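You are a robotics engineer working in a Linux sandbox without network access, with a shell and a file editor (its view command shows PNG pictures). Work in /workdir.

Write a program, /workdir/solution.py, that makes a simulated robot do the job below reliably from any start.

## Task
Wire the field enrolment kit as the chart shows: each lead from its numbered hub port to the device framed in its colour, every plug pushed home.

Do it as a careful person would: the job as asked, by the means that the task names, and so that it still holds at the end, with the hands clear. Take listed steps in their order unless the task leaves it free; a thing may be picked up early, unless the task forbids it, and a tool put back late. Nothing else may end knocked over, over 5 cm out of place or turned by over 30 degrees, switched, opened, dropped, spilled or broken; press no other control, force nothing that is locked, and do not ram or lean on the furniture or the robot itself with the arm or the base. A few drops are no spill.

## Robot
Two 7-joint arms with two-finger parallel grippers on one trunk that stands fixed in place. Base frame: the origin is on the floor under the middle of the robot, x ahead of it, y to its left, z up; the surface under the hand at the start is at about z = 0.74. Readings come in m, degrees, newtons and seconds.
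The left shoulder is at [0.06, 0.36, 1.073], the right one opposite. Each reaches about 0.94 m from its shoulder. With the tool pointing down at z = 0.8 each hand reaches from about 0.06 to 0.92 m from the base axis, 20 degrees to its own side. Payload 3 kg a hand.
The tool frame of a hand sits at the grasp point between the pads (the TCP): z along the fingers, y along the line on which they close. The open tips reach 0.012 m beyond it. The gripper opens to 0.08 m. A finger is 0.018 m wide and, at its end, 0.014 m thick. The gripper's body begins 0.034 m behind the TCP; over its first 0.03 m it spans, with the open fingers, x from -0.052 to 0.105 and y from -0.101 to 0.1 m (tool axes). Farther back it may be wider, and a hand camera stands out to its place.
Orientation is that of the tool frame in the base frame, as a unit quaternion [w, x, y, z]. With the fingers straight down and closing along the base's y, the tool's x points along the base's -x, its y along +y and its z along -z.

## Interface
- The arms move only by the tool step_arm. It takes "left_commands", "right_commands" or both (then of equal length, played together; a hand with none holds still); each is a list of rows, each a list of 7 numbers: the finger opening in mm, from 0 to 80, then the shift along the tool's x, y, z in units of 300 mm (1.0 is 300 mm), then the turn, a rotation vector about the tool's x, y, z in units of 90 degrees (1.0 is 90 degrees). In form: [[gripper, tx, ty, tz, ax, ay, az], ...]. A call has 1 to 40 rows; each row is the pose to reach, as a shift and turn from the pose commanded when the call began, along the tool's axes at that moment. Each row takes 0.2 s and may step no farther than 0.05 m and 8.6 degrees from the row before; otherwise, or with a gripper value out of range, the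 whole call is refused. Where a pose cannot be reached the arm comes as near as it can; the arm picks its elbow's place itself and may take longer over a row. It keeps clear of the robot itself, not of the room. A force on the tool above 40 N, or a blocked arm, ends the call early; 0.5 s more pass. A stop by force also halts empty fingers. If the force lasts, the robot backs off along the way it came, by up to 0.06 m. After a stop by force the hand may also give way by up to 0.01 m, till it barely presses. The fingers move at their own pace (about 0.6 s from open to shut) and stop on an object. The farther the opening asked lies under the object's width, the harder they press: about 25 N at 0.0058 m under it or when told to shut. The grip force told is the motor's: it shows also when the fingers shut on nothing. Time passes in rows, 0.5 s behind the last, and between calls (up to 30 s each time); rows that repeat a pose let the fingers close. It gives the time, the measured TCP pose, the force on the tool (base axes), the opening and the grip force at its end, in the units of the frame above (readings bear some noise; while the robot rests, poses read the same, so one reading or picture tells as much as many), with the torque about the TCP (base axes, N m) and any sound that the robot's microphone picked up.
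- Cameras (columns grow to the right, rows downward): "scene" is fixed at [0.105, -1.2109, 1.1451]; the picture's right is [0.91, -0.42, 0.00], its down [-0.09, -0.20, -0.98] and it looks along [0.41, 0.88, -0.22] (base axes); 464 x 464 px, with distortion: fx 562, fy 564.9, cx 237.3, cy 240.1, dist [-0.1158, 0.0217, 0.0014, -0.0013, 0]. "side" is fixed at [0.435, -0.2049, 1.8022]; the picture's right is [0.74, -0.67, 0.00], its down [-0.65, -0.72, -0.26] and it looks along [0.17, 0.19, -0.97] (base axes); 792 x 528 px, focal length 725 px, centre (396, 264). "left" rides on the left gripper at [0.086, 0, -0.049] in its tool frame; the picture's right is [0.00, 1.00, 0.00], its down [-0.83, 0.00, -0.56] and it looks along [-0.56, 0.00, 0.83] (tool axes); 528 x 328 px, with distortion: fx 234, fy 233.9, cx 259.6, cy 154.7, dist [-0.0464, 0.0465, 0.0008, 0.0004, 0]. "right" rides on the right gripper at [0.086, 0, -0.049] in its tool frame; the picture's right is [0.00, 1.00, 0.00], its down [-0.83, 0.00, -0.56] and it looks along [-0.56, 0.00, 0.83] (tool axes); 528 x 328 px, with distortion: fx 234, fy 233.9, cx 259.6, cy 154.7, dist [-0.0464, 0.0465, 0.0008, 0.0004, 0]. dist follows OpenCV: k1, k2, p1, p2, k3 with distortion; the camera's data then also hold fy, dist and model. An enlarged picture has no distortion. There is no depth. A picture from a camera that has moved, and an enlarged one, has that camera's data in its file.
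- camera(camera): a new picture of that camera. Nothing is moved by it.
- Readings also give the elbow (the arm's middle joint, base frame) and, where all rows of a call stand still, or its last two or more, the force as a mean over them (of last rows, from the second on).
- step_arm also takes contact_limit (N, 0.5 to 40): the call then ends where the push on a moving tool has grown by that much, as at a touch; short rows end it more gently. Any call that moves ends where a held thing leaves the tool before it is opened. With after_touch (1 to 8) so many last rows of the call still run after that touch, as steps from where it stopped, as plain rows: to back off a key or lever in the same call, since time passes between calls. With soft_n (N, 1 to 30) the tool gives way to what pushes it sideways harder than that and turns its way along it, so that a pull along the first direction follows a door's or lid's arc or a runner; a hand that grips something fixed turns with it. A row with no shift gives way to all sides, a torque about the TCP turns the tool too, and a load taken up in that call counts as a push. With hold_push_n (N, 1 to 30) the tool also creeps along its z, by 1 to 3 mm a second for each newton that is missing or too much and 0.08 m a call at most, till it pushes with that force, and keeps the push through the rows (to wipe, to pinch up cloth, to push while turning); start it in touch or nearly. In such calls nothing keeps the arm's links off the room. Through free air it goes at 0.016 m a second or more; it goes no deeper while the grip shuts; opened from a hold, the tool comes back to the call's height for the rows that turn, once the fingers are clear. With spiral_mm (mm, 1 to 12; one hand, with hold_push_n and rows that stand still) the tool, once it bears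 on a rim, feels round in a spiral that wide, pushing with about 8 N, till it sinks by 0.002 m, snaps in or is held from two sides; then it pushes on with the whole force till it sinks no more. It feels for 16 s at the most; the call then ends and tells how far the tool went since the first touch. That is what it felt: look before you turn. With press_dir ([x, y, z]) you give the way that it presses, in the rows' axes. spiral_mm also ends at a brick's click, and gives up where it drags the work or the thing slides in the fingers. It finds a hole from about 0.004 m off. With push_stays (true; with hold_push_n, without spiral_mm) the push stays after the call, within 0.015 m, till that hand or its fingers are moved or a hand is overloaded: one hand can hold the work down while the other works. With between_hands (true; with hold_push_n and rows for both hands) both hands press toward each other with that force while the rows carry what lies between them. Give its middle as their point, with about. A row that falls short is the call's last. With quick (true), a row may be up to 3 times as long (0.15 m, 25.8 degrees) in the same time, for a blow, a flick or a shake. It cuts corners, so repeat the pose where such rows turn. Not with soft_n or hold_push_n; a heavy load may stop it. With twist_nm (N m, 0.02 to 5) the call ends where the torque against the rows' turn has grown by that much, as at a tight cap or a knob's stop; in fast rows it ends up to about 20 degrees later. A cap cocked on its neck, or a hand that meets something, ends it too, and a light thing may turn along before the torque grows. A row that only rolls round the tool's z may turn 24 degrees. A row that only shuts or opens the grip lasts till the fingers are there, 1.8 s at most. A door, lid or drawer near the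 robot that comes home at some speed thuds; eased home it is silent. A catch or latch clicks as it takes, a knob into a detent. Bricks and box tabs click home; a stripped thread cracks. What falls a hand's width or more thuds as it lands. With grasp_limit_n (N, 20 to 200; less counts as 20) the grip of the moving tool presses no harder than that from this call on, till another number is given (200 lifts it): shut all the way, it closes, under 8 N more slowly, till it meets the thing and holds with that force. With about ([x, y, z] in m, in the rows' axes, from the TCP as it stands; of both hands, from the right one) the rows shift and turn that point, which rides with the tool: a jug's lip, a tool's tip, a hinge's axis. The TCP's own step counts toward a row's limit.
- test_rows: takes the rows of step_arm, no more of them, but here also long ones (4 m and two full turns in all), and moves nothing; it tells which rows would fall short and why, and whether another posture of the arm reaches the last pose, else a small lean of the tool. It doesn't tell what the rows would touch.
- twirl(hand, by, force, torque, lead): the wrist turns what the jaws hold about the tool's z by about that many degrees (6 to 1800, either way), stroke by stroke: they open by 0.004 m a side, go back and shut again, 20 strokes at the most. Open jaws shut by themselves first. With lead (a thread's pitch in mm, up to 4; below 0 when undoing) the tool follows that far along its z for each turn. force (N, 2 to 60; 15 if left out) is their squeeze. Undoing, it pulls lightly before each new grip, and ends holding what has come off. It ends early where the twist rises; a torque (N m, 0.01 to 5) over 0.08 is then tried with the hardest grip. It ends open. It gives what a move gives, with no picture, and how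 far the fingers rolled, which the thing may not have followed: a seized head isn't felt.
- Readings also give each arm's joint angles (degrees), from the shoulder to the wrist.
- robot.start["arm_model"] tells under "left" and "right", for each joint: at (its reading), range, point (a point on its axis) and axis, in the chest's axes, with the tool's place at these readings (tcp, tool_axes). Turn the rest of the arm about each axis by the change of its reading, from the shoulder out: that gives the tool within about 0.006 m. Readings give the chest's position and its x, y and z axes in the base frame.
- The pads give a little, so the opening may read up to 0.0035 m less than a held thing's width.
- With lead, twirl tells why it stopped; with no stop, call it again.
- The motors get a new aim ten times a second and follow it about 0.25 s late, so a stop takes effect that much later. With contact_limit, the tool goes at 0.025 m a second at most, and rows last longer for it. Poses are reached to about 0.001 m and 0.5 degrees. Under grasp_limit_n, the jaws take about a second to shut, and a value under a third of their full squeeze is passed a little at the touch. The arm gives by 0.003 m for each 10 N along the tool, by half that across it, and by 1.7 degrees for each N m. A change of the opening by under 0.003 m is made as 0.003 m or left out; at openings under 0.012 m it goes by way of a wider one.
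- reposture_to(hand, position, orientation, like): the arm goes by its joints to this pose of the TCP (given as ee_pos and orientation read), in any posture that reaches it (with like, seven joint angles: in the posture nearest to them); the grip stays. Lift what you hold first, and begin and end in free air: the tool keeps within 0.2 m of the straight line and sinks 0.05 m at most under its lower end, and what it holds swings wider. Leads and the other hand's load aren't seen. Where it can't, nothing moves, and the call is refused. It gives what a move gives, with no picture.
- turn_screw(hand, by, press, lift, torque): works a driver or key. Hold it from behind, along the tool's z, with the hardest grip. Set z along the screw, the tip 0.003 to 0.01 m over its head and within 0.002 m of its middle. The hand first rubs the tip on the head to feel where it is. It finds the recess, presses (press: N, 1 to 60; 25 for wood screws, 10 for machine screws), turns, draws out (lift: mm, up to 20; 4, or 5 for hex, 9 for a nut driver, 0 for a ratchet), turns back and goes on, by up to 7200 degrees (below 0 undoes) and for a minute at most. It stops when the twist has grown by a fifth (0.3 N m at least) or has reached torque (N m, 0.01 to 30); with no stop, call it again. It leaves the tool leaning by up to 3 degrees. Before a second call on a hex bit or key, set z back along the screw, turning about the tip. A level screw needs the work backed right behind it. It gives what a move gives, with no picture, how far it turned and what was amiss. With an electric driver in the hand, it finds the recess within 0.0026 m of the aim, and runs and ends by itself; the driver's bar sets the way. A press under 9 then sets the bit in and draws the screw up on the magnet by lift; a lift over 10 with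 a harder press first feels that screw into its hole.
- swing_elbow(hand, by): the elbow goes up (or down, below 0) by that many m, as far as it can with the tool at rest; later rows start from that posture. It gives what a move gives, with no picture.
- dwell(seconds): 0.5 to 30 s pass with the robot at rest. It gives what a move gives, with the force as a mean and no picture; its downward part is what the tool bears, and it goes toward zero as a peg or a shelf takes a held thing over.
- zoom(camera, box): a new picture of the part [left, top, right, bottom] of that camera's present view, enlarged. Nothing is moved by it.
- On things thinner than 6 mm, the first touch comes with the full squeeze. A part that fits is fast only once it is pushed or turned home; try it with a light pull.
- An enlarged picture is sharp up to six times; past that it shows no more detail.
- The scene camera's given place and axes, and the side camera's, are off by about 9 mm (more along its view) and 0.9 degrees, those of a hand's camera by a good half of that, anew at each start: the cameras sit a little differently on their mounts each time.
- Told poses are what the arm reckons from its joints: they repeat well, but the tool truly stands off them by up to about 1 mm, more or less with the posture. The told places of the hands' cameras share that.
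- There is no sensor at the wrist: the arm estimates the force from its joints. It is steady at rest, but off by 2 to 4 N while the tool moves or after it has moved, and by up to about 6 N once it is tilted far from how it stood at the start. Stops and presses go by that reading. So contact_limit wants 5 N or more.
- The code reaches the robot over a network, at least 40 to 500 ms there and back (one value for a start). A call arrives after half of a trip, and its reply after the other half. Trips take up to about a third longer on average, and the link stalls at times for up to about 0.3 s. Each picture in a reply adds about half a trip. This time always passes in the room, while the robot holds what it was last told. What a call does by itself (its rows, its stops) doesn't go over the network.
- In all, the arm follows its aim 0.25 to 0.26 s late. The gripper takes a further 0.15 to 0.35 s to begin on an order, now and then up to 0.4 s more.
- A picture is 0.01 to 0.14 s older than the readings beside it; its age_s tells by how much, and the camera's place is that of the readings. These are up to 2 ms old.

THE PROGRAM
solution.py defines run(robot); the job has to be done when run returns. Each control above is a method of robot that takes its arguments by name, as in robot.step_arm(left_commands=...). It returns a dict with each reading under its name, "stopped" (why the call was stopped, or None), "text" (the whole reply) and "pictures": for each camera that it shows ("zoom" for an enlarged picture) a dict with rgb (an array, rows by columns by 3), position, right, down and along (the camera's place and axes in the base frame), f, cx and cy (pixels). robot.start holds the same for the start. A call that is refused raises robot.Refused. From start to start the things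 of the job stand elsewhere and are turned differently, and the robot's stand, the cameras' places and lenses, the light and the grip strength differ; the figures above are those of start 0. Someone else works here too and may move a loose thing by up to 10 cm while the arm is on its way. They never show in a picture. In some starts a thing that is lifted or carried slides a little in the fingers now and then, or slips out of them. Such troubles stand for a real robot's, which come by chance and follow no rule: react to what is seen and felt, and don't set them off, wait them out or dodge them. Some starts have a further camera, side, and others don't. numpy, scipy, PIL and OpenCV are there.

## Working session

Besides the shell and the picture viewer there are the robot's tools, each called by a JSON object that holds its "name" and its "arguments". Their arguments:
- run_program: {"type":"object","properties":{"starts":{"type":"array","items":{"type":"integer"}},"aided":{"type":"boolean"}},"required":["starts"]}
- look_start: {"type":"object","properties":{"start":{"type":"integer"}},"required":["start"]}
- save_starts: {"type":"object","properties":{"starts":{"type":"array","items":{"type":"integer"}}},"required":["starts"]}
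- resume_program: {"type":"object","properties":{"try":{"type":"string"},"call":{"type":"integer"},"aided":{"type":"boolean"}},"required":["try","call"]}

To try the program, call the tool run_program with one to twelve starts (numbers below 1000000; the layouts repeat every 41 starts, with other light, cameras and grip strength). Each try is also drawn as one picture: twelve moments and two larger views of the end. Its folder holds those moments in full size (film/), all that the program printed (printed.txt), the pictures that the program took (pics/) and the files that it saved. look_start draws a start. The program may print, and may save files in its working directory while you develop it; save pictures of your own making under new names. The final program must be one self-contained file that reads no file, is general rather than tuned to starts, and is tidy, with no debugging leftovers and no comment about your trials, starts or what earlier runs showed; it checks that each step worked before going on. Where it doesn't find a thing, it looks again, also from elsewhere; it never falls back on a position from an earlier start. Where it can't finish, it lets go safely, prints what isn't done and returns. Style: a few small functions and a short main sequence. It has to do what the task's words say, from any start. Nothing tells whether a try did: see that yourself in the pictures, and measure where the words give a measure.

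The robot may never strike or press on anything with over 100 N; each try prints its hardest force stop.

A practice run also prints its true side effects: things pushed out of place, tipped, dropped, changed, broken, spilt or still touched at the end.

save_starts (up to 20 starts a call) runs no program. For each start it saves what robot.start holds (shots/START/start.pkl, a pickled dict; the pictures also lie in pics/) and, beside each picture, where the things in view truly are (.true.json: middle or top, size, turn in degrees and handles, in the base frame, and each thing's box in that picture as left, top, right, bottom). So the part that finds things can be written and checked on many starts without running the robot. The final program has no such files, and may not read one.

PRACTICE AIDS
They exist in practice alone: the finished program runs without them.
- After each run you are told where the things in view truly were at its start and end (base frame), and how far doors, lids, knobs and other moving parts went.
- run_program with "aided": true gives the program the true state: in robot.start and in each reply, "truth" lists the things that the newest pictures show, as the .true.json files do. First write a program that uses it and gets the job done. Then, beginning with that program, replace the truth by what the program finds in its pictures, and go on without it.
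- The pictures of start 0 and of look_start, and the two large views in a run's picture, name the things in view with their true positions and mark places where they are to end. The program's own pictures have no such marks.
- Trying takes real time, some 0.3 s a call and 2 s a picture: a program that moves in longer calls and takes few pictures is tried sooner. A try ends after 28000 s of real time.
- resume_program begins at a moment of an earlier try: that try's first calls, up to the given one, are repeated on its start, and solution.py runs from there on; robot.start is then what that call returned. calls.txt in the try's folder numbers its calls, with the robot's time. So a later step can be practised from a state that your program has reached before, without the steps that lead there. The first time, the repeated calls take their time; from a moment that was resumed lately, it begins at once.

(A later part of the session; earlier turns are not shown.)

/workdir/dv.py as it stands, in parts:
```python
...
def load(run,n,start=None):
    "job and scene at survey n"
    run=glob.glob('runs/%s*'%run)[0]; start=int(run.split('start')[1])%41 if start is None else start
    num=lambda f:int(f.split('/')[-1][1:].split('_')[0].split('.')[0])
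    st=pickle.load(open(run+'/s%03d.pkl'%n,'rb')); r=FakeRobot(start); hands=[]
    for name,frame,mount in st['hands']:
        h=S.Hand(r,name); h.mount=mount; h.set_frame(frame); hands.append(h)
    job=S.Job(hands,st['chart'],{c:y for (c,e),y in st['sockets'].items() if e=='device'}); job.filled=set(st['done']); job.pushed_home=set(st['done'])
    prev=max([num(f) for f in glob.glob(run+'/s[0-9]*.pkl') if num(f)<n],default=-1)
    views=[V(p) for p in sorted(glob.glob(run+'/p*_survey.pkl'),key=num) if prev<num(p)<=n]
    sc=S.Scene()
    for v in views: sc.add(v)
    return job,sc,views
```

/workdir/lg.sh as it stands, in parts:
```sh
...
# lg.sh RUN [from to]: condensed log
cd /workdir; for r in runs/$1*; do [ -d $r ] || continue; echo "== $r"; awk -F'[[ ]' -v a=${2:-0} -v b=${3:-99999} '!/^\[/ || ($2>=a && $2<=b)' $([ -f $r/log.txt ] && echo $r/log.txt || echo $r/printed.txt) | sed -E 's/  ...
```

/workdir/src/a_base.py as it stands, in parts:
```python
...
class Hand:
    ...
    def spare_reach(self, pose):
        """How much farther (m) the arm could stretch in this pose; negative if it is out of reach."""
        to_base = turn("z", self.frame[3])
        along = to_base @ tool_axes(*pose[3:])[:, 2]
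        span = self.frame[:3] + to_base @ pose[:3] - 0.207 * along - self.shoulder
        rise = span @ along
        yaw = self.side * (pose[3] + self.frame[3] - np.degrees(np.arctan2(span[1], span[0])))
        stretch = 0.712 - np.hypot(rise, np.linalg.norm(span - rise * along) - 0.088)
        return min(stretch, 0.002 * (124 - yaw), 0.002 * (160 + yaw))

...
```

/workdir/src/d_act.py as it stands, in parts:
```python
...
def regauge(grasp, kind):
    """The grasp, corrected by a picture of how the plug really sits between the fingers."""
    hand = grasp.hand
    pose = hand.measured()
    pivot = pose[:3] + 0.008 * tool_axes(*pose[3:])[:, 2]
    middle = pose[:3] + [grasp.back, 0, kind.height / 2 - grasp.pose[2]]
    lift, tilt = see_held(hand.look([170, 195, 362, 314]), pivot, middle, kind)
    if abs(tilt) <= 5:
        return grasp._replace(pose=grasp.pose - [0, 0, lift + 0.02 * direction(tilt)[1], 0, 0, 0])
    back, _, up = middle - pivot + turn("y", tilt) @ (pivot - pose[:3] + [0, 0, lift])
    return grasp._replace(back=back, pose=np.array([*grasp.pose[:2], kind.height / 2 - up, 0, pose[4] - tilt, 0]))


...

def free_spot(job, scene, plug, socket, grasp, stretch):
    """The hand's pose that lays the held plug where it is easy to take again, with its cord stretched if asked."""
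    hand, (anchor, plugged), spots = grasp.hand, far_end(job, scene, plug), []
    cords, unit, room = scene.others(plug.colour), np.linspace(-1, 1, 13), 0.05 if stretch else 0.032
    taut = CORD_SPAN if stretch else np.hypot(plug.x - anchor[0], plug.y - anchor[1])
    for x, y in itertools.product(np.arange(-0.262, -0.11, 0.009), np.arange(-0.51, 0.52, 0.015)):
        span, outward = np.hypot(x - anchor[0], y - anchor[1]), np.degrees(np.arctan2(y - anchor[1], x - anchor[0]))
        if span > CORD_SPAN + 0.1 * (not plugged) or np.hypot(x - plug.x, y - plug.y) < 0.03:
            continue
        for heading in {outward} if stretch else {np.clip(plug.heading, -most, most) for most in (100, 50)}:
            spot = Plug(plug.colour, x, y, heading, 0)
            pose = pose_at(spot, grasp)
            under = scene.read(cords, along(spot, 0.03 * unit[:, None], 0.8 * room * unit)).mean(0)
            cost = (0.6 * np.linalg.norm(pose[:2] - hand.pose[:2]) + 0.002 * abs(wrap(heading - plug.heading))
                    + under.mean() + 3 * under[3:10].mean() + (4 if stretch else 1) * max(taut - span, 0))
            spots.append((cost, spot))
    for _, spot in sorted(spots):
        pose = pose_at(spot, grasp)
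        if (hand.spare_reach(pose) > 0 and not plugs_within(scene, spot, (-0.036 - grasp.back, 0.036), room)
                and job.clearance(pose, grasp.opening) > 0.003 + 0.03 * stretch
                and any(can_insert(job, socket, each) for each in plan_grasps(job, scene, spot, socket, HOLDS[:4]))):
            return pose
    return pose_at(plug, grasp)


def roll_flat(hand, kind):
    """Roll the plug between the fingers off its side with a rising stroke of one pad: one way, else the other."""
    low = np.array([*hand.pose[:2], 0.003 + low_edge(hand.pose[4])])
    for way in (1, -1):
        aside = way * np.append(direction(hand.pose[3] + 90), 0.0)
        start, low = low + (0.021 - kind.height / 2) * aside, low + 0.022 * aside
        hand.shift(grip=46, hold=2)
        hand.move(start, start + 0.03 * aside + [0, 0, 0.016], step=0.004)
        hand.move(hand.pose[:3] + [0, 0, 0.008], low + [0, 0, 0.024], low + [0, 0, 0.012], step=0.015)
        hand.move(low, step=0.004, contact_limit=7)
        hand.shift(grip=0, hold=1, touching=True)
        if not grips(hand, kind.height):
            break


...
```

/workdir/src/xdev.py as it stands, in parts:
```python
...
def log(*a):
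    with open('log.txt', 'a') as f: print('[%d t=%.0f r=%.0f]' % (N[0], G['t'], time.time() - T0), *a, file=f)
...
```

{"name": "run_program", "arguments": {"starts": [1,3,4,5,10,11,13,16,25,28,37,39], "aided": true}}

```text
start 1: the program ran to its end; ended at 2296 s after 1096 calls; force stops 8, the hardest at 62 N; side effects: none; picture: runs/024_start1/film.png
truly, at the start (base frame, m): red lead middle [0.589, -0.121, 0.743]; red plug middle [0.561, 0.15, 0.746], turned 5.0 degrees; red plug middle [0.6, -0.393, 0.746], turned 179.0 degrees; green lead middle [0.468, 0.025, 0.743]; green plug middle [0.464, 0.297, 0.745], turned 1.0 degrees; green plug middle [0.471, -0.248, 0.745], turned -179.0 degrees; orange lead middle [0.62, -0.071, 0.743]; orange plug middle [0.617, 0.201, 0.745], turned 2.0 degrees; orange plug middle [0.631, -0.343, 0.745], turned -172.0 degrees; yellow lead middle [0.575, -0.014, 0.743]; yellow plug middle [0.568, 0.257, 0.745], turned 4.0 degrees; yellow plug middle [0.579, -0.284, 0.745], turned -168.0 degrees; white lead middle [0.667, -0.046, 0.743]; white plug middle [0.661, 0.22, 0.745], turned -18.0 degrees; white plug middle [0.665, -0.314, 0.745], turned 172.0 degrees; blue lead middle [0.665, 0.055, 0.744]
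truly, at the end (base frame, m): red lead middle [0.62, 0.127, 0.767]; red plug middle [0.72, 0.309, 0.78], turned 92.0 degrees; red plug middle [0.714, 0.062, 0.779], turned -86.0 degrees; green lead middle [0.593, 0.089, 0.757]; green plug middle [0.719, 0.228, 0.78], turned -90.0 degrees; green plug middle [0.719, -0.05, 0.78], turned -90.0 degrees; orange lead middle [0.545, -0.135, 0.754]; orange plug middle [0.49, -0.392, 0.746], turned 9.0 degrees; orange plug middle [0.581, 0.009, 0.75], turned 39.0 degrees; yellow lead middle [0.607, -0.18, 0.762]; yellow plug middle [0.719, -0.088, 0.78], turned -91.0 degrees; yellow plug middle [0.719, -0.247, 0.78], turned -90.0 degrees; white lead middle [0.608, -0.178, 0.755]; white plug middle [0.719, -0.012, 0.779], turned -90.0 degrees; white plug middle [0.719, -0.327, 0.779], turned -90.0 degrees; blue lead middle [0.634, -0.21, 0.764]
The robot refused a call: dev time limit
Not done: the orange lead is not home in its hub socket.
Not done: the purple lead is not home in its hub socket.
Not done: the orange lead is not home in its device socket.
Not done: the purple lead is not home in its device socket.
DONE [('orange', 'hub'), ('purple', 'hub'), ('orange', 'device'), ('purple', 'device')]

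start 3: the program ran to its end; ended at 2191 s after 1048 calls; force stops 0; side effects: none; picture: runs/024_start3/film.png
truly, at the start (base frame, m): red lead middle [0.55, 0.051, 0.743]; red plug middle [0.549, 0.323, 0.746], turned -4.0 degrees; red plug middle [0.549, -0.222, 0.746], turned 180.0 degrees; green lead middle [0.461, 0.057, 0.743]; green plug middle [0.466, 0.33, 0.745], turned -1.0 degrees; green plug middle [0.457, -0.215, 0.745], turned 179.0 degrees; orange lead middle [0.638, -0.022, 0.743]; orange plug middle [0.623, 0.25, 0.745], turned 1.0 degrees; orange plug middle [0.662, -0.294, 0.745], turned -175.0 degrees; yellow lead middle [0.598, 0.078, 0.743]; yellow plug middle [0.611, 0.35, 0.745], turned -3.0 degrees; yellow plug middle [0.586, -0.194, 0.745], turned 177.0 degrees; white lead middle [0.672, 0.145, 0.743]; white plug middle [0.682, 0.418, 0.745], turned -2.0 degrees; white plug middle [0.663, -0.127, 0.745], turned 178.0 degrees; blue lead middle [0.72, 0.078, 0.743]
truly, at the end (base frame, m): red lead middle [0.594, 0.264, 0.757]; red plug middle [0.72, 0.41, 0.78], turned -90.0 degrees; red plug middle [0.719, 0.164, 0.78], turned -90.0 degrees; green lead middle [0.593, 0.183, 0.762]; green plug middle [0.72, 0.328, 0.78], turned -90.0 degrees; green plug middle [0.719, 0.05, 0.78], turned -90.0 degrees; orange lead middle [0.624, 0.111, 0.76]; orange plug middle [0.718, 0.246, 0.781], turned 91.0 degrees; orange plug middle [0.719, 0.125, 0.779], turned -87.0 degrees; yellow lead middle [0.585, -0.064, 0.755]; yellow plug middle [0.719, 0.012, 0.78], turned -90.0 degrees; yellow plug middle [0.719, -0.148, 0.779], turned -88.0 degrees; white lead middle [0.609, -0.047, 0.757]; white plug middle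 [0.719, 0.088, 0.78], turned -91.0 degrees; white plug middle [0.719, -0.227, 0.78], turned -90.0 degrees; blue lead middle [0.596, -0.157, 0.756]
Not done: the purple lead is not home in its hub socket.
Not done: the purple lead is not home in its device socket.
DONE [('purple', 'hub'), ('purple', 'device')]

start 4: the program ran to its end; ended at 81 s after 43 calls; force stops 0; side effects: none; picture: runs/024_start4/film.png
truly, at the start (base frame, m): red lead middle [0.601, 0.11, 0.743]; red plug middle [0.598, 0.383, 0.746], turned 1.0 degrees; red plug middle [0.604, -0.163, 0.746], turned -179.0 degrees; green lead middle [0.504, -0.017, 0.743]; green plug middle [0.501, 0.256, 0.745], turned 1.0 degrees; green plug middle [0.507, -0.289, 0.745], turned -179.0 degrees; orange lead middle [0.67, 0.01, 0.743]; orange plug middle [0.669, 0.282, 0.745], turned 0.0 degrees; orange plug middle [0.67, -0.263, 0.745], turned -180.0 degrees; yellow lead middle [0.626, 0.025, 0.743]; yellow plug middle [0.626, 0.298, 0.745], turned 0.0 degrees; yellow plug middle [0.627, -0.247, 0.745], turned -180.0 degrees; white lead middle [0.766, -0.087, 0.743]; white plug middle [0.758, 0.186, 0.745], turned 2.0 degrees; white plug middle [0.774, -0.359, 0.745], turned -178.0 degrees; blue lead middle [0.691, -0.076, 0.743]
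truly, at the end (base frame, m): red lead middle [0.601, 0.11, 0.743]; red plug middle [0.598, 0.383, 0.746], turned 1.0 degrees; red plug middle [0.604, -0.163, 0.746], turned -179.0 degrees; green lead middle [0.504, -0.017, 0.743]; green plug middle [0.501, 0.256, 0.745], turned 1.0 degrees; green plug middle [0.507, -0.289, 0.745], turned -179.0 degrees; orange lead middle [0.67, 0.01, 0.743]; orange plug middle [0.669, 0.282, 0.745], turned 0.0 degrees; orange plug middle [0.67, -0.263, 0.745], turned -180.0 degrees; yellow lead middle [0.626, 0.025, 0.743]; yellow plug middle [0.626, 0.298, 0.745], turned 0.0 degrees; yellow plug middle [0.627, -0.247, 0.745], turned -180.0 degrees; white lead middle [0.766, -0.087, 0.743]; white plug middle [0.758, 0.186, 0.745], turned 2.0 degrees; white plug middle [0.774, -0.359, 0.745], turned -178.0 degrees; blue lead middle [0.691, -0.076, 0.743]
Not done: the hub, its chart or the devices could not be made out; no lead is plugged in.
DONE None

start 5: the program ran to its end; ended at 1698 s after 811 calls; force stops 0; side effects: none; picture: runs/024_start5/film.png
truly, at the start (base frame, m): red lead middle [0.577, 0.173, 0.743]; red plug middle [0.556, 0.445, 0.746], turned 4.0 degrees; red plug middle [0.598, -0.099, 0.746], turned -176.0 degrees; green lead middle [0.55, 0.018, 0.743]; green plug middle [0.538, 0.287, 0.745], turned -7.0 degrees; green plug middle [0.547, -0.252, 0.745], turned 179.0 degrees; orange lead middle [0.726, 0.022, 0.743]; orange plug middle [0.774, 0.289, 0.746], turned -5.0 degrees; orange plug middle [0.687, -0.244, 0.745], turned -175.0 degrees; yellow lead middle [0.639, 0.115, 0.743]; yellow plug middle [0.637, 0.388, 0.745], turned 0.0 degrees; yellow plug middle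 [0.641, -0.157, 0.745], turned -180.0 degrees; white lead middle [0.688, 0.102, 0.743]; white plug middle [0.679, 0.37, 0.745], turned 2.0 degrees; white plug middle [0.73, -0.162, 0.745], turned 180.0 degrees; blue lead middle [0.755, 0.173, 0.743]
truly, at the end (base frame, m): red lead middle [0.638, 0.339, 0.757]; red plug middle [0.77, 0.46, 0.779], turned -90.0 degrees; red plug middle [0.769, 0.214, 0.781], turned -90.0 degrees; green lead middle [0.65, 0.214, 0.756]; green plug middle [0.769, 0.378, 0.78], turned -90.0 degrees; green plug middle [0.769, 0.099, 0.78], turned -90.0 degrees; orange lead middle [0.692, 0.144, 0.762]; orange plug middle [0.769, 0.296, 0.78], turned -87.0 degrees; orange plug middle [0.769, 0.175, 0.78], turned -89.0 degrees; yellow lead middle [0.676, 0.026, 0.758]; yellow plug middle [0.769, 0.063, 0.779], turned -94.0 degrees; yellow plug middle [0.769, -0.099, 0.779], turned -86.0 degrees; white lead middle [0.674, -0.001, 0.755]; white plug middle [0.769, 0.138, 0.78], turned -91.0 degrees; white plug middle [0.769, -0.177, 0.779], turned -90.0 degrees; blue lead middle [0.685, -0.081, 0.765]
DONE []

start 10: the program ran to its end; ended at 2482 s after 1192 calls; force stops 0; side effects: none; picture: runs/024_start10/film.png
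truly, at the start (base frame, m): red lead middle [0.499, 0.05, 0.743]; red plug middle [0.499, 0.323, 0.746], turned 0.0 degrees; red plug middle [0.499, -0.223, 0.746], turned 180.0 degrees; green lead middle [0.449, 0.155, 0.743]; green plug middle [0.486, 0.425, 0.745], turned -8.0 degrees; green plug middle [0.413, -0.115, 0.745], turned 172.0 degrees; orange lead middle [0.593, 0.133, 0.743]; orange plug middle [0.634, 0.402, 0.745], turned -8.0 degrees; orange plug middle [0.549, -0.136, 0.745], turned 170.0 degrees; yellow lead middle [0.531, 0.05, 0.743]; yellow plug middle [0.531, 0.322, 0.745], turned 0.0 degrees; yellow plug middle [0.531, -0.223, 0.745], turned 180.0 degrees; white lead middle [0.664, 0.015, 0.743]; white plug middle [0.668, 0.288, 0.745], turned -1.0 degrees; white plug middle [0.659, -0.257, 0.745], turned 179.0 degrees; blue lead middle [0.583, -0.027, 0.744]
truly, at the end (base frame, m): red lead middle [0.55, 0.255, 0.756]; red plug middle [0.67, 0.41, 0.78], turned -90.0 degrees; red plug middle [0.67, 0.164, 0.78], turned -90.0 degrees; green lead middle [0.549, 0.17, 0.76]; green plug middle [0.67, 0.328, 0.78], turned -90.0 degrees; green plug middle [0.669, 0.049, 0.78], turned -90.0 degrees; orange lead middle [0.547, 0.087, 0.752]; orange plug middle [0.669, 0.246, 0.779], turned -89.0 degrees; orange plug middle [0.641, -0.057, 0.746], turned -131.0 degrees; yellow lead middle [0.56, -0.005, 0.759]; yellow plug middle [0.669, 0.012, 0.78], turned -90.0 degrees; yellow plug middle [0.669, -0.147, 0.78], turned -91.0 degrees; white lead middle [0.549, -0.071, 0.755]; white plug middle [0.669, 0.088, 0.779], turned -90.0 degrees; white plug middle [0.669, -0.227, 0.779], turned -90.0 degrees; blue lead middle [0.562, -0.135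, 0.757]
The robot refused a call: dev time limit
Not done: the orange lead is not home in its hub socket.
Not done: the purple lead is not home in its hub socket.
Not done: the purple lead is not home in its device socket.
DONE [('orange', 'hub'), ('purple', 'hub'), ('purple', 'device')]

start 11: the program ran to its end; ended at 2588 s after 1260 calls; force stops 0; side effects: none; picture: runs/024_start11/film.png
truly, at the start (base frame, m): red lead middle [0.421, 0.404, 0.743]; red plug middle [0.397, 0.676, 0.746], turned 5.0 degrees; red plug middle [0.444, 0.132, 0.746], turned -175.0 degrees; green lead middle [0.307, 0.486, 0.743]; green plug middle [0.31, 0.758, 0.745], turned 3.0 degrees; green plug middle [0.297, 0.213, 0.745], turned 178.0 degrees; orange lead middle [0.565, 0.398, 0.743]; orange plug middle [0.562, 0.67, 0.745], turned 1.0 degrees; orange plug middle [0.568, 0.125, 0.745], turned -179.0 degrees; yellow lead middle [0.516, 0.573, 0.743]; yellow plug middle [0.471, 0.841, 0.745], turned 7.0 degrees; yellow plug middle [0.553, 0.303, 0.745], turned -173.0 degrees; white lead middle [0.494, 0.472, 0.745]; white plug middle [0.521, 0.742, 0.745], turned 1.0 degrees; white plug middle [0.463, 0.202, 0.745], turned 179.0 degrees; blue lead middle [0.494, 0.402, 0.743]
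truly, at the end (base frame, m): red lead middle [0.482, 0.726, 0.759]; red plug middle [0.569, 0.86, 0.781], turned -90.0 degrees; red plug middle [0.569, 0.614, 0.78], turned -90.0 degrees; green lead middle [0.442, 0.637, 0.756]; green plug middle [0.57, 0.777, 0.78], turned -89.0 degrees; green plug middle [0.569, 0.5, 0.779], turned -90.0 degrees; orange lead middle [0.453, 0.388, 0.754]; orange plug middle [0.36, 0.162, 0.748], turned -44.0 degrees; orange plug middle [0.569, 0.574, 0.78], turned -86.0 degrees; yellow lead middle [0.518, 0.462, 0.755]; yellow plug middle [0.569, 0.462, 0.78], turned -90.0 degrees; yellow plug middle [0.569, 0.303, 0.78], turned 90.0 degrees; white lead middle [0.512, 0.419, 0.757]; white plug middle [0.57, 0.538, 0.78], turned -90.0 degrees; white plug middle [0.569, 0.223, 0.779], turned 89.0 degrees; blue lead middle [0.517, 0.33, 0.754]
Not done: the purple lead is not home in its hub socket.
Not done: the orange lead is not home in its device socket.
Not done: the purple lead is not home in its device socket.
DONE [('purple', 'hub'), ('orange', 'device'), ('purple', 'device')]

start 13: the program ran to its end; ended at 1865 s after 963 calls; force stops 0; side effects: none; picture: runs/024_start13/film.png
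truly, at the start (base frame, m): red lead middle [0.484, -0.028, 0.743]; red plug middle [0.478, 0.245, 0.746], turned 1.0 degrees; red plug middle [0.49, -0.301, 0.746], turned -179.0 degrees; green lead middle [0.402, 0.009, 0.743]; green plug middle [0.416, 0.281, 0.745], turned -3.0 degrees; green plug middle [0.389, -0.263, 0.745], turned 177.0 degrees; orange lead middle [0.607, 0.136, 0.744]; orange plug middle [0.552, 0.402, 0.745], turned 11.0 degrees; orange plug middle [0.643, -0.134, 0.745], turned -176.0 degrees; yellow lead middle [0.557, -0.049, 0.743]; yellow plug middle [0.539, 0.223, 0.745], turned 4.0 degrees; yellow plug middle [0.576, -0.32, 0.745], turned -176.0 degrees; white lead middle [0.66, 0.023, 0.743]; white plug middle [0.659, 0.296, 0.745], turned 0.0 degrees; white plug middle [0.66, -0.249, 0.745], turned 179.0 degrees; blue lead middle [0.587, 0.041, 0.743]
truly, at the end (base frame, m): red lead middle [0.573, 0.227, 0.761]; red plug middle [0.67, 0.409, 0.78], turned -89.0 degrees; red plug middle [0.669, 0.163, 0.779], turned -89.0 degrees; green lead middle [0.547, 0.203, 0.754]; green plug middle [0.67, 0.328, 0.78], turned -90.0 degrees; green plug middle [0.669, 0.05, 0.779], turned -90.0 degrees; orange lead middle [0.588, 0.115, 0.758]; orange plug middle [0.669, 0.246, 0.78], turned -87.0 degrees; orange plug middle [0.669, 0.125, 0.78], turned -90.0 degrees; yellow lead middle [0.537, -0.079, 0.757]; yellow plug middle [0.669, 0.012, 0.78], turned -90.0 degrees; yellow plug middle [0.669, -0.147, 0.78], turned -90.0 degrees; white lead middle [0.554, -0.092, 0.755]; white plug middle [0.669, 0.087, 0.779], turned -88.0 degrees; white plug middle [0.669, -0.227, 0.78], turned -90.0 degrees; blue lead middle [0.58, -0.12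, 0.766]
Not done: the purple lead is not home in its hub socket.
Not done: the purple lead is not home in its device socket.
DONE [('purple', 'hub'), ('purple', 'device')]

start 16: the program ran to its end; ended at 1663 s after 887 calls; force stops 2, the hardest at 45 N; side effects: none; picture: runs/024_start16/film.png
truly, at the start (base frame, m): red lead middle [0.604, 0.059, 0.743]; red plug middle [0.614, 0.332, 0.746], turned -2.0 degrees; red plug middle [0.594, -0.213, 0.746], turned 178.0 degrees; green lead middle [0.48, -0.172, 0.743]; green plug middle [0.496, 0.1, 0.746], turned -4.0 degrees; green plug middle [0.465, -0.444, 0.745], turned 177.0 degrees; orange lead middle [0.626, -0.09, 0.743]; orange plug middle [0.619, 0.183, 0.745], turned 2.0 degrees; orange plug middle [0.633, -0.362, 0.745], turned -179.0 degrees; yellow lead middle [0.565, -0.069, 0.743]; yellow plug middle [0.571, 0.203, 0.745], turned -1.0 degrees; yellow plug middle [0.558, -0.342, 0.745], turned 179.0 degrees; white lead middle [0.689, -0.132, 0.743]; white plug middle [0.677, 0.14, 0.745], turned 2.0 degrees; white plug middle [0.7, -0.404, 0.745], turned -178.0 degrees; blue lead middle [0.708, 0.044, 0.743]
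truly, at the end (base frame, m): red lead middle [0.61, 0.145, 0.757]; red plug middle [0.719, 0.31, 0.78], turned -90.0 degrees; red plug middle [0.719, 0.063, 0.78], turned -88.0 degrees; green lead middle [0.592, 0.085, 0.758]; green plug middle [0.718, 0.228, 0.78], turned -89.0 degrees; green plug middle [0.719, -0.05, 0.78], turned -89.0 degrees; orange lead middle [0.614, -0.069, 0.753]; orange plug middle [0.719, 0.146, 0.78], turned -86.0 degrees; orange plug middle [0.621, -0.333, 0.745], turned -165.0 degrees; yellow lead middle [0.63, -0.089, 0.765]; yellow plug middle [0.719, -0.087, 0.78], turned -92.0 degrees; yellow plug middle [0.719, -0.247, 0.78], turned -91.0 degrees; white lead middle [0.601, -0.172, 0.754]; white plug middle [0.719, -0.012, 0.779], turned -90.0 degrees; white plug middle [0.719, -0.327, 0.78], turned -90.0 degrees; blue lead middle [0.607, -0.246, 0.757]
Not done: the orange lead is not home in its hub socket.
Not done: the purple lead is not home in its hub socket.
Not done: the purple lead is not home in its device socket.
DONE [('orange', 'hub'), ('purple', 'hub'), ('purple', 'device')]

start 25: the program ran to its end; ended at 1190 s after 560 calls; force stops 1, the hardest at 40 N; side effects: none; picture: runs/024_start25/film.png
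truly, at the start (base frame, m): red lead middle [0.465, 0.042, 0.743]; red plug middle [0.427, 0.312, 0.746], turned 8.0 degrees; red plug middle [0.503, -0.228, 0.746], turned -172.0 degrees; green lead middle [0.401, -0.066, 0.743]; green plug middle [0.386, 0.206, 0.745], turned 3.0 degrees; green plug middle [0.413, -0.337, 0.745], turned 178.0 degrees; orange lead middle [0.617, -0.14, 0.743]; orange plug middle [0.615, 0.132, 0.745], turned 4.0 degrees; orange plug middle [0.598, -0.412, 0.745], turned 175.0 degrees; yellow lead middle [0.517, -0.141, 0.743]; yellow plug middle [0.52, 0.131, 0.745], turned -1.0 degrees; yellow plug middle [0.514, -0.414, 0.745], turned 179.0 degrees; white lead middle [0.66, -0.052, 0.743]; white plug middle [0.656, 0.221, 0.745], turned 2.0 degrees; white plug middle [0.661, -0.324, 0.745], turned 180.0 degrees; blue lead middle [0.595, -0.05, 0.743]
truly, at the end (base frame, m): red lead middle [0.547, 0.161, 0.757]; red plug middle [0.67, 0.31, 0.78], turned -90.0 degrees; red plug middle [0.669, 0.064, 0.78], turned -90.0 degrees; green lead middle [0.542, 0.093, 0.758]; green plug middle [0.67, 0.228, 0.78], turned -90.0 degrees; green plug middle [0.668, -0.05, 0.78], turned -90.0 degrees; orange lead middle [0.579, 0.116, 0.772]; orange plug middle [0.669, 0.146, 0.781], turned 92.0 degrees; orange plug middle [0.669, 0.025, 0.78], turned -89.0 degrees; yellow lead middle [0.531, -0.16, 0.759]; yellow plug middle [0.669, -0.088, 0.78], turned -90.0 degrees; yellow plug middle [0.669, -0.247, 0.781], turned -90.0 degrees; white lead middle [0.587, -0.219, 0.75]; white plug middle [0.669, -0.013, 0.78], turned -87.0 degrees; white plug middle [0.666, -0.457, 0.745], turned -150.0 degrees; blue lead middle [0.569, -0.241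, 0.757]
Not done: the white lead is not home in its device socket.
Not done: the purple lead is not home in its device socket.
DONE [('white', 'device'), ('purple', 'device')]

start 28: the program ran to its end; ended at 2321 s after 1161 calls; force stops 0; side effects: none; picture: runs/024_start28/film.png
truly, at the start (base frame, m): red lead middle [0.549, -0.15, 0.743]; red plug middle [0.549, 0.123, 0.746], turned 0.0 degrees; red plug middle [0.549, -0.423, 0.746], turned 180.0 degrees; green lead middle [0.485, -0.072, 0.743]; green plug middle [0.508, 0.2, 0.745], turned -5.0 degrees; green plug middle [0.461, -0.343, 0.745], turned 175.0 degrees; orange lead middle [0.622, -0.126, 0.743]; orange plug middle [0.615, 0.145, 0.745], turned -6.0 degrees; orange plug middle [0.626, -0.397, 0.745], turned -179.0 degrees; yellow lead middle [0.615, -0.031, 0.744]; yellow plug middle [0.66, 0.224, 0.745], turned 12.0 degrees; yellow plug middle [0.587, -0.284, 0.745], turned -158.0 degrees; white lead middle [0.692, -0.233, 0.744]; white plug middle [0.725, 0.037, 0.745], turned -3.0 degrees; white plug middle [0.656, -0.503, 0.745], turned 173.0 degrees; blue lead middle [0.714, -0.064, 0.743]
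truly, at the end (base frame, m): red lead middle [0.588, 0.086, 0.757]; red plug middle [0.719, 0.21, 0.78], turned -90.0 degrees; red plug middle [0.72, -0.036, 0.78], turned -91.0 degrees; green lead middle [0.592, -0.009, 0.757]; green plug middle [0.719, 0.128, 0.78], turned -90.0 degrees; green plug middle [0.719, -0.149, 0.78], turned -91.0 degrees; orange lead middle [0.624, -0.142, 0.749]; orange plug middle [0.719, 0.047, 0.78], turned -89.0 degrees; orange plug middle [0.641, -0.405, 0.745], turned 180.0 degrees; yellow lead middle [0.603, -0.298, 0.765]; yellow plug middle [0.719, -0.187, 0.78], turned -92.0 degrees; yellow plug middle [0.718, -0.348, 0.779], turned -87.0 degrees; white lead middle [0.603, -0.268, 0.756]; white plug middle [0.719, -0.112, 0.78], turned -90.0 degrees; white plug middle [0.719, -0.427, 0.78], turned -90.0 degrees; blue lead middle [0.61, -0.336, 0.767]
Not done: the orange lead is not home in its hub socket.
Not done: the purple lead is not home in its hub socket.
Not done: the purple lead is not home in its device socket.
DONE [('orange', 'hub'), ('purple', 'hub'), ('purple', 'device')]

start 37: the program ran to its end; ended at 2329 s after 1179 calls; force stops 0; side effects: none; picture: runs/024_start37/film.png
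truly, at the start (base frame, m): red lead middle [0.339, -0.122, 0.743]; red plug middle [0.358, 0.146, 0.746], turned -1.0 degrees; red plug middle [0.29, -0.386, 0.746], turned -180.0 degrees; green lead middle [0.31, -0.14, 0.744]; green plug middle [0.266, 0.129, 0.745], turned 10.0 degrees; green plug middle [0.355, -0.408, 0.745], turned -166.0 degrees; orange lead middle [0.469, 0.041, 0.743]; orange plug middle [0.428, 0.31, 0.745], turned 8.0 degrees; orange plug middle [0.512, -0.228, 0.745], turned -171.0 degrees; yellow lead middle [0.381, -0.05, 0.743]; yellow plug middle [0.381, 0.222, 0.745], turned 0.0 degrees; yellow plug middle [0.381, -0.323, 0.745], turned 180.0 degrees; white lead middle [0.459, -0.114, 0.743]; white plug middle [0.462, 0.158, 0.746], turned -2.0 degrees; white plug middle [0.451, -0.386, 0.745], turned 177.0 degrees; blue lead middle [0.415, 0.024, 0.743]
truly, at the end (base frame, m): red lead middle [0.424, 0.126, 0.763]; red plug middle [0.519, 0.309, 0.779], turned -178.0 degrees; red plug middle [0.52, 0.064, 0.78], turned -90.0 degrees; green lead middle [0.405, 0.104, 0.758]; green plug middle [0.52, 0.228, 0.78], turned -90.0 degrees; green plug middle [0.519, -0.05, 0.78], turned -90.0 degrees; orange lead middle [0.431, 0.048, 0.758]; orange plug middle [0.518, 0.147, 0.781], turned -91.0 degrees; orange plug middle [0.519, 0.026, 0.78], turned -90.0 degrees; yellow lead middle [0.391, -0.139, 0.756]; yellow plug middle [0.519, -0.088, 0.78], turned -90.0 degrees; yellow plug middle [0.519, -0.247, 0.78], turned -90.0 degrees; white lead middle [0.402, -0.159, 0.755]; white plug middle [0.519, -0.012, 0.779], turned -90.0 degrees; white plug middle [0.519, -0.327, 0.78], turned -90.0 degrees; blue lead middle [0.39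, -0.131, 0.752]
Not done: the blue lead is not home in its device socket.
Not done: the purple lead is not home in its device socket.
DONE [('blue', 'device'), ('purple', 'device')]

start 39: the program ran to its end; ended at 2331 s after 1049 calls; force stops 1, the hardest at 48 N; side effects: none; picture: runs/024_start39/film.png
truly, at the start (base frame, m): red lead middle [0.467, -0.049, 0.743]; red plug middle [0.492, 0.222, 0.746], turned -4.0 degrees; red plug middle [0.451, -0.321, 0.746], turned 175.0 degrees; green lead middle [0.392, 0.019, 0.743]; green plug middle [0.385, 0.291, 0.745], turned 1.0 degrees; green plug middle [0.398, -0.253, 0.745], turned -179.0 degrees; orange lead middle [0.563, 0.05, 0.743]; orange plug middle [0.562, 0.323, 0.745], turned 0.0 degrees; orange plug middle [0.563, -0.223, 0.745], turned 180.0 degrees; yellow lead middle [0.618, 0.147, 0.743]; yellow plug middle [0.577, 0.41, 0.745], turned -4.0 degrees; yellow plug middle [0.619, -0.112, 0.745], turned 156.0 degrees; white lead middle [0.669, 0.08, 0.743]; white plug middle [0.652, 0.351, 0.745], turned 1.0 degrees; white plug middle [0.664, -0.192, 0.745], turned 171.0 degrees; blue lead middle [0.596, 0.05, 0.744]
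truly, at the end (base frame, m): red lead middle [0.542, 0.263, 0.757]; red plug middle [0.669, 0.41, 0.779], turned -90.0 degrees; red plug middle [0.67, 0.164, 0.78], turned -90.0 degrees; green lead middle [0.555, 0.233, 0.761]; green plug middle [0.668, 0.33, 0.779], turned -95.0 degrees; green plug middle [0.669, 0.051, 0.78], turned -94.0 degrees; orange lead middle [0.559, 0.032, 0.749]; orange plug middle [0.669, 0.246, 0.78], turned -87.0 degrees; orange plug middle [0.515, -0.235, 0.745], turned 175.0 degrees; yellow lead middle [0.6, -0.002, 0.758]; yellow plug middle [0.669, 0.012, 0.78], turned -90.0 degrees; yellow plug middle [0.669, -0.147, 0.779], turned 90.0 degrees; white lead middle [0.568, -0.101, 0.758]; white plug middle [0.669, 0.088, 0.78], turned -90.0 degrees; white plug middle [0.668, -0.229, 0.78], turned -85.0 degrees; blue lead middle [0.58, -0.127, 0.768]
Not done: the orange lead is not home in its hub socket.
Not done: the purple lead is not home in its hub socket.
Not done: the purple lead is not home in its device socket.
DONE [('orange', 'hub'), ('purple', 'hub'), ('purple', 'device')]
```

```bash
cd /workdir && cat > sm.py <<'E'
#!/usr/bin/env python3
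"""sm.py run [colour filter]: one line per attempt"""
import sys,re,glob
flt=sys.argv[2:] 
for r in sorted(glob.glob('runs/%s*'%sys.argv[1])):
    if not glob.glob(r+'/log.txt'): continue
    out=[];cur=None
    for l in open(r+'/log.txt'):
        m=re.match(r'\[(\d+) t=(\d+) r=(\d+)\] (.*)',l)
        if not m: continue
        n,t,rr,x=m.groups(); x=x.strip()
        if x.startswith('handle'):
            a=re.match(r'handle (\S+ \S+ \S+) (\S+)\) (\w+) (\w) \(.*\) (b\S+ s\S+ c\S+) ?(\w*)',x); cur=['%s %s) %s %s %s %s'%(n,a[1],a[3][:3],a[4],a[5],a[6])]; out.append(cur)
        elif x.startswith('reseat'): cur=[n+' '+x]; out.append(cur)
        elif cur is None: continue
        elif x.startswith('look_closely -> None'): cur.append('NOLOOK')
        elif x.startswith('pick -> MISS'): cur.append('MISS')
        elif x.startswith('see_held'): cur.append('h'+x.split('lift ')[1].replace(' tilt ','/'))
        elif x.startswith('plug_in ->'): cur.append('IN' if 'True' in x else 'FAIL')
        elif x.startswith('free_spot'): cur.append('lay'+('(side)' if 'True' in x else ''))
        elif x.startswith('roll_flat'): cur.append('rolled%.1f'%(1e3*float(x.split('->')[1])))
        elif x.startswith('>') and ('force' in x or 'blocked' in x): cur.append('FORCE')
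        elif x.startswith('>') and ('left the' in x or 'slip' in x or 'thud' in x): cur.append('SLIP')
        elif x.startswith('>') and 'out of reach' in x and 'reach' not in cur: cur.append('reach')
    print('==',r,len(out),'attempts; real',rr,'s')
    for c in out:
        if not flt or any(f in ' '.join(c) for f in flt): print('  ',' '.join(c))
E
python3 sm.py 024_start5; python3 sm.py 024_start13;  python3 sm.py 024_start3 | head -50
```

```text
== runs/024_start5 47 attempts; real 3613 s
   41 whi(-104 273 88) hub l b6 s0 c0.02  h-0.2/0 IN
   61 ora(-97 -344 -85) hub r b0 s90 c0.91  lay
   74 ora(-135 -347 -94) hub l b7 s0 c0.14  NOLOOK
   82 ora(-135 -347 -93) hub l b11 s0 c0.19  NOLOOK
   90 ora(-135 -347 -93) hub l b9 s0 c0.25  NOLOOK
   100 ora(-135 -347 -93) hub l b7 s0 c0.49  NOLOOK
   108 ora(-135 -347 -93) hub l b11 s0 c0.54  NOLOOK
   116 blu(-57 344 90) hub l b0 s-90 c1.86  lay
   129 blu(-118 347 97) hub l b6 s0 c0.05  h-0.7/0 IN
   150 yel(-148 285 91) hub l b6 s0 c-0.02  h0.0/0 IN
   171 red(-186 -199 -86) hub l b6 s0 c0.23  NOLOOK
   179 red(-187 -199 -86) hub l b7 s0 c0.33  NOLOOK
   189 red(-187 -199 -86) hub l b10 s0 c0.34  NOLOOK
   197 red(-187 -199 -86) hub l b11 s0 c0.40  NOLOOK
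   205 red(-187 -199 -85) hub l b9 s0 c0.48  NOLOOK
   215 red(-186 -199 -86) hub l b6 s0 c0.58  NOLOOK
   223 gre(-238 -353 -92) hub l b6 s0 c-0.01  h0.0/-1 IN
   243 pur(-237 283 87) hub l b6 s0 c0.10  MISS
   254 pur(-236 283 86) hub l b7 s0 c0.19  MISS
   265 pur(-235 284 85) hub l b10 s0 c0.20  MISS
   276 pur(-233 283 84) hub l b11 s0 c0.26  MISS
   287 pur(-233 284 83) hub l b9 s0 c0.36  MISS
   298 pur(-231 284 82) hub l b6 s0 c0.45  MISS
   309 blu(-27 -188 -107) dev r b0 s90 c1.43 ASIDE lay
   322 yel(-143 -292 -97) dev r b6 s0 c0.19  h5.0/-5 h0.8/4 FAIL lay
   351 yel(-231 -290 -95) dev l b7 s0 c0.10  h-1.5/-9 h-0.5/2 FAIL lay
   387 yel(-178 -329 -70) dev r b10 s0 c0.08  h1.5/-3 IN
   410 whi(-92 -294 -25) dev r b6 s0 c-0.03  h0.3/0 IN
   430 gre(-255 219 77) dev l b6 s0 c0.14  h-0.5/0 IN
   454 blu(-280 -218 -145) dev l b6 s0 c0.94  lay
   473 blu(-244 -296 -114) dev l b7 s0 c1.04  lay
   494 blu(-215 -313 -103) dev l b10 s0 c1.07  lay
   513 blu(-253 -313 -113) dev l b11 s0 c1.10  lay
   529 blu(-225 -344 -103) dev r b6 s0 c0.03  h1.5/-1 IN
   554 red(-199 347 87) dev l b6 s0 c0.21  h-0.2/5 IN
   573 pur(-258 -66 -109) dev r b0 s90 c0.95  lay
   587 pur(-253 -151 -78) dev r b11 s0 c0.20  h0.5/0 h0.0/3 IN
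   612 ora(-134 -357 -68) hub l b9 s0 c0.59  NOLOOK
   620 ora(-134 -357 -70) hub l b7 s0 c0.80  h6.5/-5 h0.3/11 FAIL lay
   644 ora(-33 131 67) dev l b0 s-90 c0.95  lay
   658 ora(-115 166 78) dev l b6 s0 c0.02  h0.3/-1 h0.5/0 IN
   686 ora(-178 -274 -109) hub l b10 s0 c0.09  h-0.2/2 IN
   706 red(-242 -89 -111) hub l b7 s0 c0.41  h-2.5/-9 h0.0/-1 FAIL lay
   740 red(-150 -111 -94) hub l b10 s0 c0.43  h1.0/-7 IN
   759 pur(-177 46 110) hub r b6 s0 c0.13  MISS
   772 pur(-177 45 114) hub r b7 s0 c0.24  MISS
   785 pur(-177 44 113) hub r b10 s0 c0.32  h2.3/-2 IN
== runs/024_start13 59 attempts; real 3155 s
   38 whi(-22 245 90) hub l b0 s-90 c0.84  lay
   62 whi(-155 242 92) hub l b6 s0 c-0.01  h1.0/-2 IN
   83 blu(-73 260 90) hub l b0 s-90 c1.51  lay
   96 blu(-152 270 100) hub l b6 s0 c0.18  h0.5/-2 h0.5/-1 IN
   130 ora(-48 -182 -64) hub r b0 s90 c1.00  lay
   143 ora(-153 -203 -81) hub l b6 s0 c-0.04  h2.5/-3 h0.8/3 FAIL lay
   176 ora(-139 -259 -81) hub l b6 s0 c0.32  MISS
   189 ora(-152 -263 -87) hub l b6 s0 c0.05  h5.8/-6 h-1.7/12 FAIL lay
   213 ora(-235 -261 -88) hub r b6 s0 c-0.00  NOLOOK
   221 ora(-236 -261 -87) hub l b7 s0 c0.05  NOLOOK
   229 yel(-145 172 93) hub r b6 s0 c0.22  h0.3/0 IN
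   249 red(-195 -351 -88) hub l b6 s0 c-0.01  h0.0/3 IN
   271 pur(-193 351 80) hub l b6 s0 c-0.02  MISS
   282 pur(-190 352 77) hub l b10 s0 c0.08  MISS
   293 pur(-190 351 79) hub l b7 s0 c0.09  MISS
   304 pur(-188 351 79) hub l b11 s0 c0.17  MISS
   317 pur(-186 351 76) hub l b9 s0 c0.24  MISS
   330 pur(-186 350 77) hub r b9 s0 c0.30  reach NOLOOK
   342 gre(-296 -315 -92) hub l b6 s0 c-0.04  h-0.5/4 IN
   367 yel(-101 -418 -68) dev r b6 s0 c-0.03  h0.3/0 IN
   387 ora(-111 256 97) dev l b6 s0 c0.03  h0.0/0 h0.3/-2 IN
   416 whi(-25 -406 -66) dev r b0 s90 c0.93  lay
   429 whi(-115 -412 -67) dev r b6 s0 c-0.03  h-1.7/2 IN
   448 gre(-266 278 46) dev l b6 s0 c-0.04  h-1.5/2 IN
   469 blu(-276 -268 -119) dev l b6 s0 c0.93  lay
   484 blu(-253 -299 -101) dev l b7 s0 c1.02  lay
   501 blu(-225 -329 -99) dev r b6 s0 c0.02  h-0.7/2 IN
   520 red(-199 266 68) dev l b6 s0 c0.14  h-0.5/0 IN
   541 pur(-258 -179 -74) dev r b11 s0 c0.21  MISS
   553 pur(-257 -179 -76) dev r b9 s0 c0.26  MISS
   569 pur(-257 -179 -75) dev r b11 s0 c0.58  MISS
   581 pur(-256 -179 -76) dev r b9 s0 c0.62  MISS
   597 pur(-257 -179 -76) dev r b6 s0 c0.92  MISS
   609 pur(-256 -179 -76) dev r b6 s0 c0.91  MISS
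   625 ora(-259 21 -145) hub l b9 s0 c0.23  h2.3/2 IN
   648 pur(-186 350 76) hub l b6 s0 c0.33  MISS
   659 pur(-184 350 74) hub l b10 s0 c0.43  MISS
   670 pur(-183 350 74) hub l b7 s0 c0.43  MISS
   681 pur(-183 349 74) hub l b11 s0 c0.51  MISS
   694 pur(-181 349 73) hub l b9 s0 c0.58  MISS
   707 pur(-180 349 71) hub r b9 s0 c0.64  reach NOLOOK
   719 pur(-257 -179 -76) dev l b6 s0 c0.96  MISS
   732 pur(-258 -179 -76) dev r b9 s0 c0.97  MISS
   744 pur(-258 -180 -79) dev r b10 s0 c1.02  MISS
   760 pur(-259 -180 -78) dev r b10 s0 c1.02  MISS
   772 pur(-259 -181 -81) dev r b10 s0 c1.02  MISS
   788 pur(-260 -181 -80) dev r b10 s0 c1.02  MISS
   800 pur(-180 349 71) hub l b6 s0 c0.67  MISS
   813 pur(-178 348 72) hub l b10 s0 c0.77  MISS
   824 pur(-177 348 70) hub l b7 s0 c0.77  MISS
   835 pur(-176 347 70) hub l b11 s0 c0.84  MISS
   848 pur(-175 347 70) hub l b9 s0 c0.93  MISS
   861 pur(-173 346 68) hub r b9 s0 c0.99  reach NOLOOK
   873 pur(-261 -182 -80) dev l b7 s0 c1.05  MISS
   888 pur(-262 -182 -83) dev l b10 s0 c1.06  MISS
   901 pur(-262 -182 -83) dev r b0 s90 c1.09  lay reach
   914 pur(-264 -241 -84) dev l b0 s90 c1.02  lay
   931 pur(-227 -257 -83) dev l b0 s-90 c1.07  lay
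   946 pur(-262 -257 -85) dev l b11 s0 c1.09  MISS
== runs/024_start3 70 attempts; real 3355 s
   38 blu(-14 301 88) hub l b0 s-90 c1.02  lay reach
   51 blu(-172 309 107) hub l b60 s0 c2.49  lay
   64 blu(-216 328 100) hub l b6 s0 c0.05  h-0.7/2 IN
   87 whi(-50 369 88) hub l b0 s-90 c0.86  lay
   100 whi(-115 377 91) hub l b6 s0 c-0.02  h1.8/-6 IN
   121 ora(-72 -343 -82) hub r b0 s90 c0.89  lay
   134 ora(-118 -345 -81) hub r b6 s0 c-0.00  h-2.7/0 IN
   152 yel(-124 298 86) hub l b6 s0 c-0.02  h0.5/0 IN
   174 red(-185 -272 -90) hub l b6 s0 c-0.02  h2.3/-1 h0.8/0 IN
   202 pur(-160 351 74) hub l b6 s0 c-0.01  MISS
   213 pur(-161 351 70) hub l b7 s0 c0.08  MISS
   227 pur(-161 352 70) hub l b9 s0 c0.24  MISS
   241 pur(-160 352 69) hub l b11 s0 c0.13  MISS
   255 pur(-158 351 67) hub l b9 s0 c0.23  MISS
   269 pur(-158 350 69) hub l b6 s0 c0.34  MISS
   283 gre(-278 -266 -91) hub l b6 s0 c-0.03  h0.0/0 IN
   308 yel(-128 -323 -68) dev r b6 s0 c-0.02  h0.3/0 IN
   331 ora(-110 215 110) dev l b0 s-90 c0.85  lay
   344 ora(-132 196 118) dev r b0 s-90 c0.91  lay
   362 ora(-167 183 127) dev l b0 s90 c0.89  lay
   378 ora(-193 148 139) dev r b6 s0 c0.92  lay
   396 ora(-171 178 122) dev r b7 s0 c1.01  lay
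   414 ora(-190 150 137) dev r b10 s0 c1.02  lay
   432 whi(-42 -265 -59) dev r b0 s90 c1.04  NOLOOK
   442 blu(-20 -265 -49) dev r b92 s0 c4.26 ASIDE NOLOOK
   454 whi(-43 -265 -59) dev r b0 s90 c1.39  NOLOOK
   464 whi(-43 -265 -59) dev r b0 s90 c1.74  NOLOOK
   474 blu(-20 -265 -49) dev l b92 s0 c4.18 ASIDE NOLOOK
   484 whi(-42 -265 -60) dev r b0 s90 c1.99  NOLOOK
   494 whi(-42 -265 -60) dev r b0 s90 c2.34  NOLOOK
   504 blu(-20 -265 -49) dev r b92 s0 c4.33 ASIDE MISS
   519 whi(-43 -263 -58) dev r b0 s90 c2.79  lay
   536 gre(-267 327 62) dev l b6 s0 c-0.03  h-0.2/0 IN
   558 blu(-47 -250 -15) dev r b6 s0 c-0.01  h-1.5/3 IN
   581 red(-184 317 74) dev l b6 s0 c0.18  h-0.2/1 IN
   600 pur(-229 -168 -67) dev r b7 s0 c0.30  MISS
   612 pur(-229 -168 -68) dev r b11 s0 c0.47  MISS
   624 pur(-229 -168 -67) dev r b9 s0 c0.53  MISS
   636 pur(-229 -168 -67) dev r b7 s0 c0.71  MISS
   648 pur(-229 -168 -67) dev r b11 s0 c0.80  MISS
   660 pur(-230 -168 -67) dev r b9 s0 c0.88  MISS
   672 pur(-156 354 80) hub l b10 s0 c0.44  MISS
   683 pur(-157 354 82) hub l b7 s0 c0.44  MISS
   694 pur(-156 354 82) hub l b11 s0 c0.49  MISS
   705 pur(-156 354 84) hub l b9 s0 c0.59  MISS
   716 pur(-155 354 82) hub l b6 s0 c0.69  MISS
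   727 pur(-155 354 82) hub l b10 s0 c0.79  MISS
   738 ora(-157 179 122) dev r b11 s0 c1.06  lay
   753 ora(-125 192 111) dev r b9 s0 c1.16  lay
```

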